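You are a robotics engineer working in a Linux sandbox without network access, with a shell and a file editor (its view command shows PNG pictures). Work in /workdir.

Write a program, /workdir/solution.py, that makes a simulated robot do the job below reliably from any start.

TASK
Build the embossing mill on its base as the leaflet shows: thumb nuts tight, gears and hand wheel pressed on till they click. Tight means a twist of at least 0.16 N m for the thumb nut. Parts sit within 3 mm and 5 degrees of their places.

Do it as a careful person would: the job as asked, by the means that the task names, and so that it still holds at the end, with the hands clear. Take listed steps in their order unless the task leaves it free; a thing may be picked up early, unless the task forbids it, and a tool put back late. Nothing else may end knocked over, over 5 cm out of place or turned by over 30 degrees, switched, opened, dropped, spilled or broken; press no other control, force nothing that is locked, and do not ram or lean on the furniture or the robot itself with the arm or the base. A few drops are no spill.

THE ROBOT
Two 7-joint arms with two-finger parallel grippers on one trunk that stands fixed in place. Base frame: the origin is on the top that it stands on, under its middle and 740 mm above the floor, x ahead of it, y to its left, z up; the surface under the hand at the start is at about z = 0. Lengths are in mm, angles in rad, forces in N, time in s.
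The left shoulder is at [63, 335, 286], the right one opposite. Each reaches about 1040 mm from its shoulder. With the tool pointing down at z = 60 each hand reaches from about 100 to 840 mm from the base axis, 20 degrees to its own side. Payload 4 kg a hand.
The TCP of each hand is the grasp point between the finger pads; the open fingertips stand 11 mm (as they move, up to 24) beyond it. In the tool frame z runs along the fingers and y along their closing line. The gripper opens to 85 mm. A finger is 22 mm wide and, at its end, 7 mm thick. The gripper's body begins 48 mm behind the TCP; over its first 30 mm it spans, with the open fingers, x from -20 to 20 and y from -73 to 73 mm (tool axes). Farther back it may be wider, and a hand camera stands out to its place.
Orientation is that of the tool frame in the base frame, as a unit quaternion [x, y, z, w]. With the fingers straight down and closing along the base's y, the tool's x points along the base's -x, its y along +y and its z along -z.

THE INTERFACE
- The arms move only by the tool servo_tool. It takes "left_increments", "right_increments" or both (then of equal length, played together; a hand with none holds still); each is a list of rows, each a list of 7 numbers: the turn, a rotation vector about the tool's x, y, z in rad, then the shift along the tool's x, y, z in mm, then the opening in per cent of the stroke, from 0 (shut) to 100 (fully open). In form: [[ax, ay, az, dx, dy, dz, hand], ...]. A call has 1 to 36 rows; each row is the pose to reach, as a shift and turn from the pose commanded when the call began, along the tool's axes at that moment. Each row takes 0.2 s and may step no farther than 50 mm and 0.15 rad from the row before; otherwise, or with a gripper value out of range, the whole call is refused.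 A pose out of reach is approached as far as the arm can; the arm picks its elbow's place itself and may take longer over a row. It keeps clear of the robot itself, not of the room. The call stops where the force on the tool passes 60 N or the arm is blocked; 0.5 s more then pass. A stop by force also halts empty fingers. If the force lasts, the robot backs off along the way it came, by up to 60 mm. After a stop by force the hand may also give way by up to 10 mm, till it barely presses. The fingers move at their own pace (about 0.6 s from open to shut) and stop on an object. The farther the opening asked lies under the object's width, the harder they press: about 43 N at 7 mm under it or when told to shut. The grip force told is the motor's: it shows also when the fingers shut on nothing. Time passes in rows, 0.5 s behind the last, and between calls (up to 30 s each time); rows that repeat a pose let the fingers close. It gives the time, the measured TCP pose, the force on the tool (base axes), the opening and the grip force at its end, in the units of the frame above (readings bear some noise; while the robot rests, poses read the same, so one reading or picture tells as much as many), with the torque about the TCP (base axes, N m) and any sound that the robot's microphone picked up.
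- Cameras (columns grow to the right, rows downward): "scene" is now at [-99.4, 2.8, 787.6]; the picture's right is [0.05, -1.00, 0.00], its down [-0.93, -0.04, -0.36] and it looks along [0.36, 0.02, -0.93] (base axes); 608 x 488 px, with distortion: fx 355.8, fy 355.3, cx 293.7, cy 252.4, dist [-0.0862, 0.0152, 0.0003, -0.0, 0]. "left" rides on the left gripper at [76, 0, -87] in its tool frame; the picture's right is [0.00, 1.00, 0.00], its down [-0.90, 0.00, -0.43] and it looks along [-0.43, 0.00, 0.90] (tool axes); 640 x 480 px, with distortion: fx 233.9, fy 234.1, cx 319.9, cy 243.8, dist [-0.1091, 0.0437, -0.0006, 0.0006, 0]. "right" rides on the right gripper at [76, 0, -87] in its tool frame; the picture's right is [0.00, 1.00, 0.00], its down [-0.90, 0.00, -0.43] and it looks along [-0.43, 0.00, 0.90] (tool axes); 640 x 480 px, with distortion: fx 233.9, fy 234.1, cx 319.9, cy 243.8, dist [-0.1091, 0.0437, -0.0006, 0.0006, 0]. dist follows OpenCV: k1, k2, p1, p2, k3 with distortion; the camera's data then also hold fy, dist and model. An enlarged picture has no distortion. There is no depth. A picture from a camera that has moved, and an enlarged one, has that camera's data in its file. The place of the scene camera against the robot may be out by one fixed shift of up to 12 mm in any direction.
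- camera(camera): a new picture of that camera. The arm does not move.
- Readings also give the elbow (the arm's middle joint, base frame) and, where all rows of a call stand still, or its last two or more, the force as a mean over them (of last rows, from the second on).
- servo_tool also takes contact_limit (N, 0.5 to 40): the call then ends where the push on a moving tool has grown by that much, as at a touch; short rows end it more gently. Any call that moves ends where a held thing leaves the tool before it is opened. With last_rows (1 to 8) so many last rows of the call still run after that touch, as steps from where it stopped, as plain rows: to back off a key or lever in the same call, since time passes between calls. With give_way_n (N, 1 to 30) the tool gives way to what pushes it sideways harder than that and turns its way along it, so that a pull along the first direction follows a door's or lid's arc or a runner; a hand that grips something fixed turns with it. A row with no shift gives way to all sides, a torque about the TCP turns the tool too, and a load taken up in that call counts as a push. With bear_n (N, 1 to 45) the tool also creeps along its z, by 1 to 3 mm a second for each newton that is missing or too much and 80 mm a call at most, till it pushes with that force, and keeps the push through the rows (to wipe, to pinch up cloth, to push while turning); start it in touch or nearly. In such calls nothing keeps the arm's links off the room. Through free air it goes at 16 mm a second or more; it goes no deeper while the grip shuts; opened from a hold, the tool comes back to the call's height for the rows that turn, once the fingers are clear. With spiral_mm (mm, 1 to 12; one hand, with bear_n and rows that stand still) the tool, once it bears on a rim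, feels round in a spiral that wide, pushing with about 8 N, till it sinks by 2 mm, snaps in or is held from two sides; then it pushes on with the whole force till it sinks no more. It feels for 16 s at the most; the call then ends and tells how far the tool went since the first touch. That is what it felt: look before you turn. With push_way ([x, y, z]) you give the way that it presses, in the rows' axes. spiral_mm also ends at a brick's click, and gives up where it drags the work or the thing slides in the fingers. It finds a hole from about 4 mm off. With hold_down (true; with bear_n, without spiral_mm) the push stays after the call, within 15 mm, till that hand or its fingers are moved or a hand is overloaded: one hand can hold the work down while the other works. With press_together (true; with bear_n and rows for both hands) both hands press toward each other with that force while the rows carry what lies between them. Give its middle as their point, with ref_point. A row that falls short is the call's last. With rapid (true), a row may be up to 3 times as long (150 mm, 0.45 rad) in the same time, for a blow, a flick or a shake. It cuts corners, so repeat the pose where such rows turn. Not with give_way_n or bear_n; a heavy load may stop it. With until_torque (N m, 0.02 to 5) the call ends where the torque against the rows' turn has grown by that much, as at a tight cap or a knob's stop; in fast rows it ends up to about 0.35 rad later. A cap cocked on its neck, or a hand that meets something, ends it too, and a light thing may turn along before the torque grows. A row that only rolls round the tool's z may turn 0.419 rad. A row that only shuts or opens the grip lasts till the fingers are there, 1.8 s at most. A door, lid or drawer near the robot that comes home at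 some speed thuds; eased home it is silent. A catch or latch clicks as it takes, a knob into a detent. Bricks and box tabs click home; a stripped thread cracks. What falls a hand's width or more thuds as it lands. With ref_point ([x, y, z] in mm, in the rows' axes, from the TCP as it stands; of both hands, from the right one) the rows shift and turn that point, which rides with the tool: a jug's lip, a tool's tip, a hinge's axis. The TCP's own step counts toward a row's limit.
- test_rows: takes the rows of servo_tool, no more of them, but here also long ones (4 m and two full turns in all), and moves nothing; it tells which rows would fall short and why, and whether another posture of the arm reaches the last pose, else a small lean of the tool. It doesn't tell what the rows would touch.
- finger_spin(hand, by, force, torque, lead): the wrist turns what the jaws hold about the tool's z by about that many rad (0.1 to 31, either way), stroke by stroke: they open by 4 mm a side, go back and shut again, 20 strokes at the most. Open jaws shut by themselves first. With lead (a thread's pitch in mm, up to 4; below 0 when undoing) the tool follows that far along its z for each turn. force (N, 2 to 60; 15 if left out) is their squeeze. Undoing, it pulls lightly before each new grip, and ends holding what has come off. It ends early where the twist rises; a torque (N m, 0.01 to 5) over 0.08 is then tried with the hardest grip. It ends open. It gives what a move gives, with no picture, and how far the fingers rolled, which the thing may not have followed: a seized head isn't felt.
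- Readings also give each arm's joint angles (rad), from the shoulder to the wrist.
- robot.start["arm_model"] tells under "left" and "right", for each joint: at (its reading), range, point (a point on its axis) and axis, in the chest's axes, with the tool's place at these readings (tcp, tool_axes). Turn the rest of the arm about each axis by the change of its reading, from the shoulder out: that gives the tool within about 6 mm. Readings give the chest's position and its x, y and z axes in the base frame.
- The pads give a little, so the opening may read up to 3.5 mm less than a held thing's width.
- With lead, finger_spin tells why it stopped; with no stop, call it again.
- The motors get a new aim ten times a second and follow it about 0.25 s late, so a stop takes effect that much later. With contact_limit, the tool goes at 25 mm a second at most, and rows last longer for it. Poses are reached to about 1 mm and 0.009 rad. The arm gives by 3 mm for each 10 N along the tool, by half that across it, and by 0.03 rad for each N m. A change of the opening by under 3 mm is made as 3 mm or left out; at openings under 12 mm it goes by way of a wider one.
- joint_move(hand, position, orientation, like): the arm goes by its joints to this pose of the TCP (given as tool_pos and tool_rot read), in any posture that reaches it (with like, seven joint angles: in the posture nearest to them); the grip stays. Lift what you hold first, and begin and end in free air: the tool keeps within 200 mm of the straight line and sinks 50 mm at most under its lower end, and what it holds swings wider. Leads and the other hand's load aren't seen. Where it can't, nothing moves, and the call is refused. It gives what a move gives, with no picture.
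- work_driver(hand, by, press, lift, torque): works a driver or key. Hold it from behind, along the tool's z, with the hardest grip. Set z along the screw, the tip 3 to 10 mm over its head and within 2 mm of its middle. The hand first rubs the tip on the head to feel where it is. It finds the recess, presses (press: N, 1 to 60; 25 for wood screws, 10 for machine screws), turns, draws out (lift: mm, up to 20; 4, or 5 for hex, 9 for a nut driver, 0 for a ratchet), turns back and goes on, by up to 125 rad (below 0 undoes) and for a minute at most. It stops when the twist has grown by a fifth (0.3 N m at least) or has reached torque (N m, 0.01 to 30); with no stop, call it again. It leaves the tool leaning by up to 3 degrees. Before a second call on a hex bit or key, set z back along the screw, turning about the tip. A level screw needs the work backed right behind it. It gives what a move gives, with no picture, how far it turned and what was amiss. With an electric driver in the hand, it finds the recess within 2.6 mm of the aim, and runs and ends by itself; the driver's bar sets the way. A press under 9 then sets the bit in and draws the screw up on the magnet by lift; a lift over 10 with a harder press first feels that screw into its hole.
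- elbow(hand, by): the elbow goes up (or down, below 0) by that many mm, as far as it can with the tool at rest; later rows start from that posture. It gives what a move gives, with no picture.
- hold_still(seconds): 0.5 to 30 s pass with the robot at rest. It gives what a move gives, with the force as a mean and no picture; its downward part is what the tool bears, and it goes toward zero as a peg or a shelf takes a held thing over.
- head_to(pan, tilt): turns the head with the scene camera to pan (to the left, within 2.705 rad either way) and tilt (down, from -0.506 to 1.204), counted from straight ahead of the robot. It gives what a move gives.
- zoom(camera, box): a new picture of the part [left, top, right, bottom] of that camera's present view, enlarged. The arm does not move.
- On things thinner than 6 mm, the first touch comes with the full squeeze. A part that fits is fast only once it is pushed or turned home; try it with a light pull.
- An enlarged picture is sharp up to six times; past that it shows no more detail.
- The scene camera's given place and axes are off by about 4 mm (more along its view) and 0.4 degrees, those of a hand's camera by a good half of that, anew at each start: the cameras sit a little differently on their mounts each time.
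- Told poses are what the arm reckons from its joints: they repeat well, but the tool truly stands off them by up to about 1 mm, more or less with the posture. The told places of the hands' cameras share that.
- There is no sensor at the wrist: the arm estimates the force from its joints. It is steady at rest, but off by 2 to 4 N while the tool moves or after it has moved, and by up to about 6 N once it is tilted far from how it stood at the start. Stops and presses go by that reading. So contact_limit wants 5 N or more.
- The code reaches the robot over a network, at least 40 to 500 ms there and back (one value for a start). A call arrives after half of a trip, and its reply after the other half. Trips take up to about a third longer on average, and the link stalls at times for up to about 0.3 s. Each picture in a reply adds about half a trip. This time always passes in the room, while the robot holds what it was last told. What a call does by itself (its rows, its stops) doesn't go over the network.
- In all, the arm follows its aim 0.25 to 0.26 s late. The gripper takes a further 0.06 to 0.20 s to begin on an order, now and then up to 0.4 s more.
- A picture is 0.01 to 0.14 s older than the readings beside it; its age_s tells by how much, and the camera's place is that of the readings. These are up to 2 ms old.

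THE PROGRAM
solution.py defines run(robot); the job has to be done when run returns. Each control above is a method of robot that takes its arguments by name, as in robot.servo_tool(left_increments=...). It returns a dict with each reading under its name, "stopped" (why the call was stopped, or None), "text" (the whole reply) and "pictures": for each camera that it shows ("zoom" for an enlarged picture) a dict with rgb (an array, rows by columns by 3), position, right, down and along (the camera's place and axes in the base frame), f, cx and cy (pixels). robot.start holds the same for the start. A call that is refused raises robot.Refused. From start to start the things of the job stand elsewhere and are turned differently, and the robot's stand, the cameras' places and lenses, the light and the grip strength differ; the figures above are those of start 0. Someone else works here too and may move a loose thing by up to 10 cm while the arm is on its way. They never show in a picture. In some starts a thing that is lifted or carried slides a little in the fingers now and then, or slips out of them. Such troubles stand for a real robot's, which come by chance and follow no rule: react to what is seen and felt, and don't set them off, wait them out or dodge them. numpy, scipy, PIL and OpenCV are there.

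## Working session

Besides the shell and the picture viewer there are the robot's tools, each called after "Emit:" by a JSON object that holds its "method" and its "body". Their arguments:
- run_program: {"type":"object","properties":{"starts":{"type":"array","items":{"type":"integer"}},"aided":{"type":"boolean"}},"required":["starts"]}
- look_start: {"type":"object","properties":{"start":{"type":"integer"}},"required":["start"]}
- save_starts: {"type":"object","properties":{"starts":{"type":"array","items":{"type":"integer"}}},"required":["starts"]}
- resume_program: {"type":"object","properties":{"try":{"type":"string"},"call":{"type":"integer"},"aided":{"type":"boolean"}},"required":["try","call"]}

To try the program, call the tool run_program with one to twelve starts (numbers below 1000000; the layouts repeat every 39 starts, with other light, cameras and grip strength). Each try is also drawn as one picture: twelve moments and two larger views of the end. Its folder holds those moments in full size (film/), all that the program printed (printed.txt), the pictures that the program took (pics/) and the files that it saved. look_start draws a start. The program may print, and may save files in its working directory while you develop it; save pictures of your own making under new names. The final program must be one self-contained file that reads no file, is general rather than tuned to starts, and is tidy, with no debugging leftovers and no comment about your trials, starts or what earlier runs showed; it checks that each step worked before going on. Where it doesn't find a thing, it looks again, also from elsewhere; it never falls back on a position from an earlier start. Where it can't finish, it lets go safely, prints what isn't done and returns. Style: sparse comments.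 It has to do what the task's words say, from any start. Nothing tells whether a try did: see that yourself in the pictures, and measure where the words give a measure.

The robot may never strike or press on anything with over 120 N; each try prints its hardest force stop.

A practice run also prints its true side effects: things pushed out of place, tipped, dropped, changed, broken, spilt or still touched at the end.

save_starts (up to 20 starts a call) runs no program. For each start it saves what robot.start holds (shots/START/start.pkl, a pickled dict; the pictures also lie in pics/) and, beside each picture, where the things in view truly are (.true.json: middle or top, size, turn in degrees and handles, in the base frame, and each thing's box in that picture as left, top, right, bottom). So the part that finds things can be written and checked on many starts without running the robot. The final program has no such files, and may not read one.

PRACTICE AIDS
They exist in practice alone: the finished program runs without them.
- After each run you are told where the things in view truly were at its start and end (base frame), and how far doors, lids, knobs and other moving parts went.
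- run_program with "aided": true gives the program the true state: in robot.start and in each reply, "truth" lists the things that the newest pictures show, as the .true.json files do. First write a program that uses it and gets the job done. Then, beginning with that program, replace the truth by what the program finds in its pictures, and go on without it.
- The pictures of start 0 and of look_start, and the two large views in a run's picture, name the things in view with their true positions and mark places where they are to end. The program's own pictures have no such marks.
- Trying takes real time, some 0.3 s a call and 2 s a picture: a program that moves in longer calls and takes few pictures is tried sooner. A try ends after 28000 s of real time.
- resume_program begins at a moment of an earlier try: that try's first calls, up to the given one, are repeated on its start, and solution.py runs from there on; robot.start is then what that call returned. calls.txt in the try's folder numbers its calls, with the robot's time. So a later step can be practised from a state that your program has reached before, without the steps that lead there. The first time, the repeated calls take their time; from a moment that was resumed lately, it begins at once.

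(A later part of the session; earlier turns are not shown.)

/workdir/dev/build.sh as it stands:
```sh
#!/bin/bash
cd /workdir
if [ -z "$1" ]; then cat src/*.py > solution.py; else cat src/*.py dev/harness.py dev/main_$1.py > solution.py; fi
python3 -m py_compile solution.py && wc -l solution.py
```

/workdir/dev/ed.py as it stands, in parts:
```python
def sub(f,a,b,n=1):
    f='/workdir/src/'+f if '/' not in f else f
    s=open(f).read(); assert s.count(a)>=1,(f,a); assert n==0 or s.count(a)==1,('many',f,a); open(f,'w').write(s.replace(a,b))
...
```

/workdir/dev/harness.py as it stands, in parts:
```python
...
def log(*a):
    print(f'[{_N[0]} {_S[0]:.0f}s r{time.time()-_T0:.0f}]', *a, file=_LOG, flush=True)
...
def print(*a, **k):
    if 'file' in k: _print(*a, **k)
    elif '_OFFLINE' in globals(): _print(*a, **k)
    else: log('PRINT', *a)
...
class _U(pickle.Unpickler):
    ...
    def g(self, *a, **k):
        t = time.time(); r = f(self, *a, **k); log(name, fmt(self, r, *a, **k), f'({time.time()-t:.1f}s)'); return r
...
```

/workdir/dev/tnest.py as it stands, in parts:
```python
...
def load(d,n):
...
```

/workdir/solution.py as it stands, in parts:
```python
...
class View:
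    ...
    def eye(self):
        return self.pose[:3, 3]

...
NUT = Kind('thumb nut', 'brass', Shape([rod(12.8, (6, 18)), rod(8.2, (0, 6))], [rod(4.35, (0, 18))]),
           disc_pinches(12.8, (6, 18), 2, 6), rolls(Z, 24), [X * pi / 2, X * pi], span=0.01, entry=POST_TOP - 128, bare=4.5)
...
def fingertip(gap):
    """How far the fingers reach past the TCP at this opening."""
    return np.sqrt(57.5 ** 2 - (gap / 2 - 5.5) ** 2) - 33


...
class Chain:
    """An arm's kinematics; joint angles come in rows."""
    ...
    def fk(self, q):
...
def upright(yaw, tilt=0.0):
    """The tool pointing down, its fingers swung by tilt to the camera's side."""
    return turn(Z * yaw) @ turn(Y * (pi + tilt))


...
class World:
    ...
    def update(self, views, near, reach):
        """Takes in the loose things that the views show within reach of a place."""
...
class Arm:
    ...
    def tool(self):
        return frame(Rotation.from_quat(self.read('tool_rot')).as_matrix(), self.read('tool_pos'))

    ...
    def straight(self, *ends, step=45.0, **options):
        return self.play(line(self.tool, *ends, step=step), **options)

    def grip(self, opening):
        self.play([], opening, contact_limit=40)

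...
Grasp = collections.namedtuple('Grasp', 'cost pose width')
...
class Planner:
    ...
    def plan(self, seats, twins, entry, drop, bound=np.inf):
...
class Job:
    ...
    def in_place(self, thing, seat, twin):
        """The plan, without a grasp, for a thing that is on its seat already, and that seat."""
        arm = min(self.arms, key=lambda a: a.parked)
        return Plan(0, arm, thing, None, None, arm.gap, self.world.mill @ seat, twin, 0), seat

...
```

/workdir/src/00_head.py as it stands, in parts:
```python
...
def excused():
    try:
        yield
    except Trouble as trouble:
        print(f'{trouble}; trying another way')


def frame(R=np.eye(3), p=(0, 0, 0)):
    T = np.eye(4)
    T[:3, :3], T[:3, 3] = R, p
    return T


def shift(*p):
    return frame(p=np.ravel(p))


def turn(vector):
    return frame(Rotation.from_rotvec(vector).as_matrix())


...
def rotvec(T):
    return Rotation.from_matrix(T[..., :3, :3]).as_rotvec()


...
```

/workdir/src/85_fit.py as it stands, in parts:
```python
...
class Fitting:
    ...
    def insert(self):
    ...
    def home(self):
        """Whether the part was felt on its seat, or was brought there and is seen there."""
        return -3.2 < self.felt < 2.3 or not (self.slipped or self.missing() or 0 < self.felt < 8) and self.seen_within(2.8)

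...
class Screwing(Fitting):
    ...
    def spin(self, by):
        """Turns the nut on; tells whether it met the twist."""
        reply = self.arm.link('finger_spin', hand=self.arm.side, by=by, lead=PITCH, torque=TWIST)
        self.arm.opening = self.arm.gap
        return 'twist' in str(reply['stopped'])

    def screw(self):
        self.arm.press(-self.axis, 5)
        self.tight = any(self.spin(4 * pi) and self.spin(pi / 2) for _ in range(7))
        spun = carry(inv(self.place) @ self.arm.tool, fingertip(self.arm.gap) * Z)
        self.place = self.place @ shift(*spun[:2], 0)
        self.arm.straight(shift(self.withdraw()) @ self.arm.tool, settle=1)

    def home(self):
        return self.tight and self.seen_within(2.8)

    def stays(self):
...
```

```bash
cd /workdir && cat > /tmp/e.py <<'EOF'
import sys; sys.path.insert(0, 'dev')
from ed import sub
sub('src/85_fit.py', '''        self.arm.opening = self.arm.gap
        return 'twist' in str(reply['stopped'])
''', '''        self.arm.opening = self.arm.gap
        self.unwind()
        return 'twist' in str(reply['stopped'])

    def unwind(self):
        """Rolls the open hand back from the wrist's stop, near which the arm swings its elbow and may jam."""
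        arm, width = self.arm, self.plan.grasp.width
        if arm.gap < width + 6:
            arm.grip(width + 12)
        if (wound := arm.q[6] * arm.chain.sign[6]) > 0.5:
            with excused():
                arm.straight(*(arm.tool @ turn(-Z * wound * share) for share in (0.6, 1.2)), settle=1, contact_limit=20)
''')
EOF
cat dev/ed.py; python3 /tmp/e.py; sed -n 20,34p src/00_head.py; dev/build.sh && OMP_NUM_THREADS=1 python3 - <<'EOF'
import pickle, glob, numpy as np
import solution as S
st = pickle.load(open(sorted(glob.glob('shots/*/start.pkl'))[0], 'rb'))
for side in ('left', 'right'):
    c = S.Chain(st['arm_model'][side], S.frame(np.array(st['chest axes']).T, st['chest position']))
    q = np.array(st[side + '_joint angles']); T0 = c.fk(q)[0][0]; T1 = c.fk(q + np.eye(7)[6] * 0.1)[0][0]
    print(side, c.sign, S.rotvec(np.linalg.inv(T0) @ T1).round(3), c.lo[6], c.hi[6])
EOF
cat > dev/cfg.txt <<'EOF'
dict(drop=0, cap=600, tcap=2500, total=6600, upto=17, **{'from': '046_start257/p17', 'exec': '''
globals().update(job=job)
nut = min((t for t in job.world.things if t.kind is NUT), key=lambda t: norm(t.middle - job.arms[1].tool[:3,3]))
f = Screwing(*job.in_place(nut, nut.seat, np.eye(4)))
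w = NUT.pinches[0].width; g = Grasp(0, shift(0,0,NUT.bare+fingertip(w)) @ upright(0), w)
f.arm = job.arms[1]; f.plan = f.plan._replace(grasp=g); f.arm.held = inv(g.pose); log('PRINT', 'SPIN', f.spin(1)); f.arm.grip(w - 11); f.screw(); log('PRINT', 'HOME', f.home())
'''})
EOF
dev/build.sh steps
```

```text
def sub(f,a,b,n=1):
    f='/workdir/src/'+f if '/' not in f else f
    s=open(f).read(); assert s.count(a)>=1,(f,a); assert n==0 or s.count(a)==1,('many',f,a); open(f,'w').write(s.replace(a,b))
def between(f,a,b,new):
    f='/workdir/src/'+f if '/' not in f else f
    s=open(f).read(); i=s.index(a); j=s.index(b,i+1) if b else len(s); open(f,'w').write(s[:i]+new+s[j:])
    """A step did not work; it may be tried again."""


class Hopeless(Exception):
    """Every way to go on has been tried."""


@contextlib.contextmanager
def excused():
    try:
        yield
    except Trouble as trouble:
        print(f'{trouble}; trying another way')


2407 solution.py
left [-1.  1.  1.  1.  1.  1.  1.] [ 0.  -0.   0.1] -3.05433 3.05433
right [ 1.  1. -1.  1. -1.  1. -1.] [ 0.  -0.  -0.1] -3.05433 3.05433
2540 solution.py
```

Emit:
{"method": "resume_program", "body": {"try": "046_start257", "call": 606}}

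```text
start 257: the program ran to its end; ended at 1946 s after 52 calls; force stops 0; side effects: none; picture: runs/049_start257/film.png
truly, at the start (base frame, mm): side cheek middle [361.0, 135.0, 20.0], turned 118.0 degrees; side cheek middle [442.0, 177.0, 20.0], turned -169.0 degrees; white bearing middle [534.0, 333.0, 20.0], turned -86.0 degrees; white bearing middle [231.0, 417.0, 20.0], turned 14.0 degrees; black bearing middle [92.0, 96.0, 9.0], turned 20.0 degrees; black bearing middle [273.0, 264.0, 9.0], turned 92.0 degrees; pressure pad middle [203.0, 183.0, 4.0], turned -175.0 degrees; pressure pad middle [324.0, 361.0, 4.0], turned 7.0 degrees; feed table middle [503.0, 210.0, 28.0], turned -90.0 degrees; feed table middle [525.0, 429.0, 28.0], turned -29.0 degrees; plain roller middle [437.0, -4.0, 22.0], turned -175.0 degrees; patterned roller middle [509.0, 5.0, 22.0], turned -177.0 degrees; top bridge middle [472.0, -252.0, 16.0], turned -88.0 degrees; thumb nut middle [95.0, -34.0, 9.0], turned 91.0 degrees; thumb nut middle [197.0, -285.0, 9.0], turned 100.0 degrees; thumb nut middle [314.0, -199.0, 9.0], turned -153.0 degrees
truly, at the end (base frame, mm): side cheek middle [299.0, 81.0, 34.0], turned 90.0 degrees; side cheek middle [298.0, -60.0, 34.0], turned -90.0 degrees; white bearing middle [298.0, 81.0, 74.0], turned -90.0 degrees; white bearing middle [298.0, -60.0, 74.0], turned 90.0 degrees; black bearing middle [298.0, 80.0, 103.0], turned 90.0 degrees; black bearing middle [298.0, -60.0, 103.0], turned 90.0 degrees; feed table middle [348.0, 10.0, 42.0], turned -90.0 degrees; feed table middle [248.0, 10.0, 42.0], turned -90.0 degrees; plain roller middle [298.0, -3.0, 54.0], turned 180.0 degrees; top bridge middle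 [299.0, 11.0, 135.0], turned -90.0 degrees; thumb nut middle [328.0, -60.0, 137.0], turned 92.0 degrees; thumb nut middle [268.0, -60.0, 137.0], turned 97.0 degrees; thumb nut middle [268.0, 80.0, 137.0], turned -152.0 degrees; thumb nut middle [328.0, 80.0, 137.0], turned -59.0 degrees; blue gear middle [269.0, -360.0, 6.0], turned 179.0 degrees; yellow gear middle [127.0, -147.0, 6.0], turned -158.0 degrees
```

```bash
cd /workdir && dev/l 049_start257 620 700 230 | head -70
```

```text
621 finger_spin right 0 {'by': 1, 'lead': 1.25, 'torque': 0.24} [268.3, -60.3, 160.8] gap 25.1 F [-1.6, 0.5, 0.3]  STOP the arm has no room for the strokes 
622 sv right 1 {'cl': 40} [268.3, -60.3, 160.7] gap 37.3 F [-1.7, 0.5, 0.2]  
623 sv right 29 {'cl': 20} [268.6, -60.2, 161.5] gap 37.3 F [-1.4, -1.5, -0.8]  
623 PRINT SPIN False
624 sv right 1 {'cl': 40} [268.6, -60.2, 160.4] gap 25.1 F [-1.3, -0.5, -1.0]  
625 sv right 3 {'bear_n': 5, 'push_way': ([-0., 0., 1.])} [268.6, -60.2, 160.4] gap 25.1 F [-2.5, -2.2, 6.8]  
625 pressed 0.0 moment [ 0.12 -0.05 -0.04]
626 finger_spin right 0 {'by': 12.566370614359172, 'lead': 1.25, 'torque': 0.24} [267.9, -59.7, 157.8] gap 38.0 F [-0.9, 1.1, -0.3]  
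627 sv right 29 {'cl': 20} [268.4, -59.6, 157.7] gap 38.0 F [-2.0, 0.1, -0.7]  
628 finger_spin right 0 {'by': 12.566370614359172, 'lead': 1.25, 'torque': 0.24} [268.4, -60.2, 157.0] gap 38.0 F [-0.7, 0.3, -1.2]  STOP the twist at the wrist rose to the torque asked for 
629 sv right 13 {'cl': 20} [268.6, -60.2, 156.9] gap 38.0 F [-0.8, -0.6, -0.8]  
630 finger_spin right 0 {'by': 1.5707963267948966, 'lead': 1.25, 'torque': 0.24} [268.3, -60.0, 157.0] gap 38.0 F [0.1, 0.0, 0.4]  STOP the twist at the wrist rose to the torque asked for 
631 sv right 2 {} [268.6, -59.8, 190.9] gap 38.0 F [-0.3, -1.0, 0.1]  
632 offset ('thumb nut', 0.85, ([-1.25, -0.42, -0.15, 0.7 , -0.48, -0. ])) (0.9s)
632 PRINT HOME True
632 ===== 17b again
632 SQUARE 2.6666666666666665
633 sv right 8 {} [300.8, 6.4, 194.5] gap 38.0 F [-0.8, -0.6, 0.8]  
634 sv right 11 {} [327.8, 78.7, 190.0] gap 38.0 F [-0.7, -1.8, -2.2]  
635 sight_seat (([-0.23, -0.5 , 0.33, -0.02, 0.03, -0.22]), 'part', ([-0.17, 0.04, 33.06, -0.07, -0.03, 0.2 ])) (0.8s)
636 sv right 2 {'cl': 9} [328.2, 78.9, 159.7] gap 38.0 F [-2.6, -0.3, -0.3]  
637 sv right 1 {'cl': 40} [328.3, 79.8, 159.8] gap 25.7 F [-2.0, 2.7, -0.1]  
638 sv right 3 {'bear_n': 5, 'push_way': ([ 0., -0., 1.])} [328.2, 79.8, 159.8] gap 25.7 F [-3.3, 0.3, 7.3]  
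638 pressed 0.0 moment [ 0.05 -0.31 -0.11]
639 finger_spin right 0 {'by': 12.566370614359172, 'lead': 1.25, 'torque': 0.24} [328.0, 79.9, 159.7] gap 39.3 F [-1.7, 0.6, 0.0]  STOP the twist at the wrist rose to the torque asked for 
640 finger_spin right 0 {'by': 1.5707963267948966, 'lead': 1.25, 'torque': 0.24} [327.6, 80.2, 159.4] gap 38.3 F [-0.5, 0.7, -1.5]  STOP the twist at the wrist rose to the torque asked for 
641 sv right 2 {} [328.0, 79.7, 191.5] gap 38.3 F [-1.0, 0.0, -0.4]  
642 offset ('thumb nut', 0.88, ([ 0.27, -0.3 , -1.09, -0.07, 0.64, 0. ])) (0.7s)
642 SQUARE 2.6666666666666665
643 sv right 4 {} [267.7, 79.3, 190.6] gap 38.3 F [-2.1, -0.4, 0.3]  
644 sight_seat (([-0.57, -0.14, -0.23, -0.01, 0.01, 0.04]), 'part', ([ 0.03, 0.42, 34.22, 0.14, 0.1 , 0.06])) (0.7s)
645 sv right 2 {'cl': 9} [267.7, 78.5, 158.4] gap 38.0 F [0.9, 2.3, -1.0]  
646 sv right 1 {'cl': 40} [267.7, 80.1, 158.9] gap 26.1 F [0.7, 4.6, -0.9]  
647 sv right 3 {'bear_n': 5, 'push_way': ([-0., -0., 1.])} [267.7, 80.1, 158.9] gap 26.1 F [-0.4, 1.8, 7.1]  
647 pressed 0.0 moment [-0.15 0.18 0.14]
648 finger_spin right 0 {'by': 12.566370614359172, 'lead': 1.25, 'torque': 0.24} [267.2, 80.4, 158.8] gap 39.3 F [-1.6, -1.4, -1.3]  STOP the twist at the wrist rose to the torque asked for 
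649 finger_spin right 0 {'by': 1.5707963267948966, 'lead': 1.25, 'torque': 0.24} [267.3, 80.5, 158.7] gap 38.3 F [-0.3, 0.1, -0.4]  STOP the twist at the wrist rose to the torque asked for 
650 sv right 2 {} [267.2, 80.4, 190.5] gap 38.3 F [-1.1, 0.4, 0.3]  
651 offset ('thumb nut', 0.86, ([ 0.74, -0.36, -0.23, 0.07, 0.64, 0. ])) (0.9s)
651 SQUARE 2.6666666666666665
652 sv right 6 {} [328.8, -61.0, 190.7] gap 38.3 F [-2.2, -0.9, -0.3]  
653 sight_seat (([-0.95, 0.69, -0.02, 0.01, 0.02, 0.1 ]), 'part', ([ 1.58, -0.89, 34.06, -0.22, -0.14, -0. ])) (0.9s)
654 sv right 2 {'cl': 9} [326.8, -59.9, 159.5] gap 38.0 F [-2.1, -0.7, 0.1]  
655 sv right 1 {'cl': 40} [326.7, -60.1, 159.4] gap 26.1 F [-2.5, -1.7, 0.4]  
656 sv right 3 {'bear_n': 5, 'push_way': ([-0.01, -0. , 1. ])} [326.7, -60.1, 159.4] gap 26.1 F [-3.5, -2.6, 7.1]  
656 pressed 0.0 moment [ 0.22 -0.3 0.11]
657 finger_spin right 0 {'by': 12.566370614359172, 'lead': 1.25, 'torque': 0.24} [326.5, -59.8, 159.2] gap 39.3 F [-0.9, -1.2, 0.0]  STOP the twist at the wrist rose to the torque asked for 
658 finger_spin right 0 {'by': 1.5707963267948966, 'lead': 1.25, 'torque': 0.24} [326.4, -59.7, 159.1] gap 38.3 F [-0.2, -1.8, 0.5]  STOP the twist at the wrist rose to the torque asked for 
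659 sv right 2 {} [326.9, -59.4, 190.6] gap 38.3 F [-0.5, -1.1, -0.2]  
660 offset ('thumb nut', 0.88, ([ 1.45, -0.42, -0.33, -0.08, 0.77, -0. ])) (1.1s)
660 SQUARE 2.6666666666666665
661 sv right 8 {} [303.0, -61.5, 186.9] gap 38.3 F [0.8, -1.1, 0.5]  
662 sv right 7 {} [283.3, -61.7, 187.9] gap 38.3 F [-1.7, 0.4, -1.2]  
663 sv right 8 {} [268.5, -61.1, 190.7] gap 38.3 F [-2.4, 0.0, -0.8]  
664 sight_seat (([-0.78, 1. , -0.2 , 0.01, 0.02, 0.05]), 'part', ([ 1.04, -1.11, 34.23, 0.13, -0.01, -0.01])) (0.8s)
665 sv right 2 {'cl': 9} [267.2, -59.9, 159.2] gap 38.3 F [-2.0, 1.3, -0.2]  
666 sv right 1 {'cl': 40} [267.4, -60.5, 158.8] gap 25.7 F [-1.3, -1.1, -0.1]  
667 sv right 3 {'bear_n': 5, 'push_way': ([-0., 0., 1.])} [267.4, -60.5, 158.8] gap 25.7 F [-2.5, -0.9, 4.3]  
667 pressed 0.0 moment [-0.29 -0.25 0.07]
668 finger_spin right 0 {'by': 12.566370614359172, 'lead': 1.25, 'torque': 0.24} [267.4, -60.5, 158.7] gap 38.3 F [-3.3, 0.6, -0.5]  STOP the twist at the wrist rose to the torque asked for 
669 sv right 7 {'cl': 20} [267.5, -60.4, 158.9] gap 38.3 F [-1.8, 0.7, -1.3]  
670 finger_spin right 0 {'by': 1.5707963267948966, 'lead': 1.25, 'torque': 0.24} [268.0, -60.7, 159.1] gap 39.3 F [-0.7, -0.4, -0.2]  STOP the twist at the wrist rose to the torque asked for 
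671 sv right 2 {} [267.5, -60.1, 190.6] gap 39.3 F [-1.0, -0.1, -1.5]  
672 offset ('thumb nut', 0.85, ([-0.84, 0.12, -0.56, 0.02, -0.96, -0. ])) (0.8s)
672 RESULT True [True, True, True, True]
672 CKPT p17b call 672
```

```bash
cd /workdir && dev/build.sh && cp solution.py bak/final_cand_050.py && rm -rf bak/src_050 && cp -r src bak/src_050; ls runs/044_start229 | grep -v '\.pkl\|\.ck' ; grep -n "PRINT\|=====" runs/044_start229/log.txt | cut -c1-160 | head -30; sed -n 98,192p src/60_world.py
```

```text
2407 solution.py
calls.txt
film.png
log.txt
printed.txt
solution.py
47:[43 64s r169] ===== 0 way
60:[43 64s r176] ===== 1 feed table
92:[63 121s r251] ===== 2 feed table
106:[73 140s r271] PRINT the fingers did not close on the feed table; trying again
149:[102 192s r370] ===== 3 side cheek
178:[119 220s r422] ===== 4 side cheek
198:[133 245s r452] PRINT the side cheek left the fingers; trying again
256:[178 344s r632] PRINT the side cheek left the fingers; trying again
272:[191 363s r656] PRINT SEARCH
740:[589 1066s r1623] PRINT SEARCH
786:    def _se2(job, *a): log('PRINT', 'SEARCH'); return _se(job, *a)
class World:
    def __init__(self, pan):
        self.mast, self.room, self.furniture, self.things, self.memory, self.upset = mast(pan), [], [], [], [], set()
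        self.mill, self.bench = np.eye(4), np.array([[0, -420], [580, 420]])

    def over_bench(self, points, margin=0.0):
        local = carry(inv(self.mill), points)[..., :2]
        return ((local > self.bench[0] + margin) & (local < self.bench[1] - margin)).all(-1)

    @property
    def loose(self):
        return [t for t in self.things if t.seat is None]

    @property
    def built(self):
        return [(BASE.shape, self.mill)] + [t.body for t in self.things if t.seat is not None]

    @property
    def fixed(self):
        return self.furniture + self.mast[:1] + self.built

    def ways_up(self, pose):
        """Straight up, and leaning ever more toward the mill, which leads off the walls and the mast."""
        return Z + np.outer((0, 0.3, 0.6), unit((self.mill - pose)[:3, 3] * (1, 1, 0) + 1e-6))

    def spots(self, step, margin):
        return carry(self.mill, [(x, y, 10) for x in spaced(*self.bench[:, 0] + (margin, -margin), step)
                                 for y in spaced(*self.bench[:, 1] + (margin, -margin), step)])

    def known(self, kind):
        return [t for t in self.loose if t.kind is kind]

    def forget(self, thing):
        self.things = [t for t in self.things if t is not thing]

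    def open_seats(self, kind):
        return [seat for seat in dict(STEPS)[kind] if not any(t.seat is seat for t in self.things)]

    def wanted(self, kind):
        return len(self.open_seats(kind))

    def nest(self, thing):
        """The open seat that a loose thing is clearly seen to have got onto, and which way round."""
        kind = thing.kind
        for seat, twin in itertools.product(self.open_seats(kind), kind.twins) if thing.score > 0.75 else ():
            offset = inv(self.mill @ seat) @ thing.pose @ inv(twin)
            if norm(offset[:2, 3]) < 6 and -8 < offset[2, 3] < 3 + kind.entry * bool(kind.shape.cuts) and norm(rotvec(offset)) < 0.2:
                return seat, twin

    def obstacles(self, but=None):
        return self.room + self.mast + self.furniture + [(BASE.shape, self.mill)] + [t.body for t in self.things if t is not but]

    def base_shown(self, view):
        colours = Colours(view, self.over_bench)
        found = []
        for _, pose in colours.matches(BASE, np.eye(4), 300 * X, 500)[:4]:
            pose = fit_pose([view], BASE.shape, pose, [8, 8, 8, 0.005, 0.005, 0.1], [8, 6, 4, 3, 2])
            found.append((colours.score(BASE, pose)[0] + 2 * edge_score(view, BASE.shape, pose)[0], pose))
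        score, pose = max(found, key=lambda f: f[0], default=(0, None))
        return pose if score > 1.7 else None

    def face_triangle(self, views):
        patch = (TRIANGLE + TRIANGLE.mean(0)) / 2
        redness = [max(shades(v.sample(v.project(carry(self.mill @ T, patch))[None]))[..., 1].mean() for v in views) for T in HALF_TURN]
        self.mill = self.mill @ HALF_TURN[int(np.argmax(redness))]

    def find_room(self, view):
        """The bench's edges, the walls behind it and beside the gears, and the leaflet that leans behind the mill."""
        self.bench = np.array([[-500, -900], [700, 900]])
        known = Colours(view, self.over_bench).free(0)
        bare = Colours(view, functools.partial(self.over_bench, margin=330)).fits['bench'] * known
        blue = cv2.erode(np.uint8(bare > 0.8), np.ones((3, 3), np.uint8))
        _, labels, stats, _ = cv2.connectedComponentsWithStats(blue)
        rows, columns = np.nonzero(np.isin(labels, 1 + np.flatnonzero(stats[1:, 4] > 0.15 * stats[1:, 4].max())))
        spots = carry(inv(self.mill), view.ground(np.c_[columns, rows], self.mill[2, 3]))[:, :2]
        (front, right), (back, left) = np.percentile(spots, [0.15, 99.85], axis=0) + [[-5], [5]]
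        # Glare can bleach the end that no wall shades.
        self.set_room(np.array([[front, right], [back, max(left, -right - 10)]]))
        rim = np.array([(0, y, 0) for y in spaced(-205, 205, 10)] + [(0, y, z) for y in (-210, 210) for z in spaced(5, 125, 6)])
        out = np.where(rim[:, 2:] == 0, -Z, np.sign(rim[:, 1:2]) * Y)
        bare += 0.5 * (1 - known)

        def contrast(T):
            pixels = np.float32(view.project(carry(T, [rim + 6 * out, rim - 6 * out])))
            return np.subtract(*cv2.remap(bare, pixels, None, cv2.INTER_LINEAR).mean(1))

        places = [self.mill @ shift(x, y, 0) @ turn(Y * pi / 6) for x in range(200, 320, 4) for y in range(-160, 161, 4)]
        self.furniture = [(LEAFLET, max(places, key=contrast))]

    def set_room(self, bench):
        self.bench = (front, right), (back, left) = bench
        walls = [((back, back + 500), 2000, 2000), (2000, (right - 500, right), 2000)]
        next_bench = [((200, back), (left + 40, 2000), (0, 290)), ((front, back), (left + 20, 2000), (0, 60))]
        self.room = [(block(*bounds), self.mill) for bounds in walls + next_bench]
```

View /workdir/runs/044_start229/film.png

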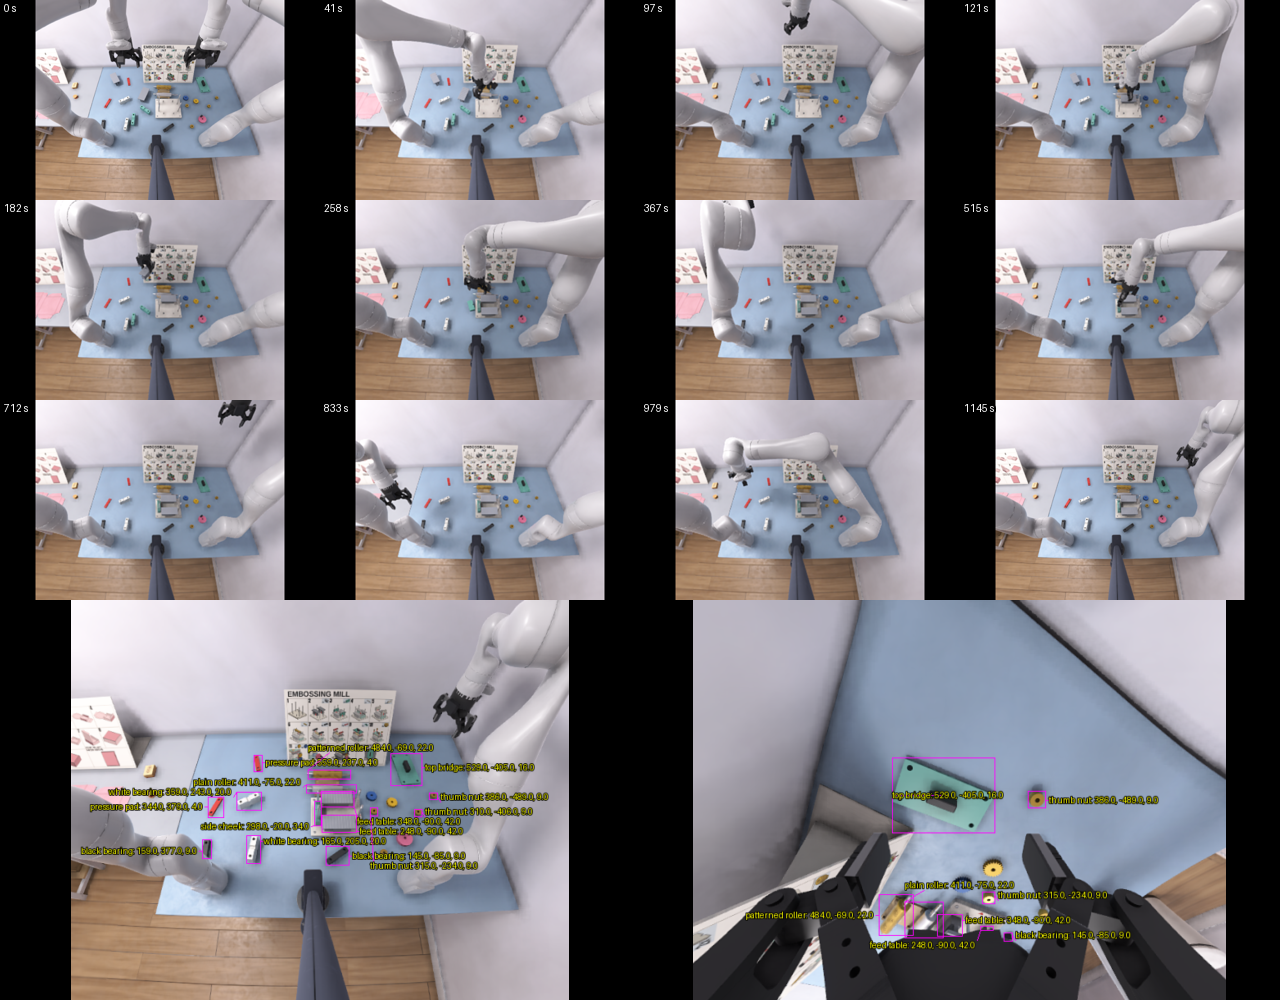

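```bash
cd /workdir && cmp solution.py bak/final_cand_050.py && diff bak/final_045.py solution.py; grep -n "open(\|pickle\|import " solution.py; df -h /workdir | tail -1
```

```text
1919a1920
>         self.unwind()
1921a1923,1931
>     def unwind(self):
>         """Rolls the open hand back from the wrist's stop, near which the arm swings its elbow and may jam."""
>         arm, width = self.arm, self.plan.grasp.width
>         if arm.gap < width + 6:
>             arm.grip(width + 12)
>         if (wound := arm.q[6] * arm.chain.sign[6]) > 0.5:
>             with excused():
>                 arm.straight(*(arm.tool @ turn(-Z * wound * share) for share in (0.6, 1.2)), settle=1, contact_limit=20)
> 
2114c2124,2125
<         """How ill places on the bench suit the hands for taking the thing from there."""
---
>         """How ill places on the bench suit the hand that holds the thing, or else either hand."""
>         arms = [arm for arm in self.arms if arm.load is thing] or self.arms
2117c2128
<         near, far = np.sort([norm(spots[:, :2] - arm.chain.shoulder[:2], axis=1) for arm in self.arms], 0)
---
>         near, far = np.sort([norm(spots[:, :2] - arm.chain.shoulder[:2], axis=1) for arm in arms], 0)[[0, -1]]
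2322c2333
<         count = len([t for t in self.world.known(thing.kind) if t is not thing]) + 1
---
>         count = min(sum(t is not thing for t in self.world.known(thing.kind)) + 1, self.world.wanted(thing.kind))
2:import collections
3:import contextlib
4:import copy
5:import functools
6:import itertools
8:import cv2
9:import numpy as np
10:from numpy import pi
11:from numpy.linalg import inv, norm
12:from scipy.optimize import least_squares
13:from scipy.spatial import cKDTree
14:from scipy.spatial.transform import Rotation
/dev/vda        252G  6.1G   76G   8% /
```

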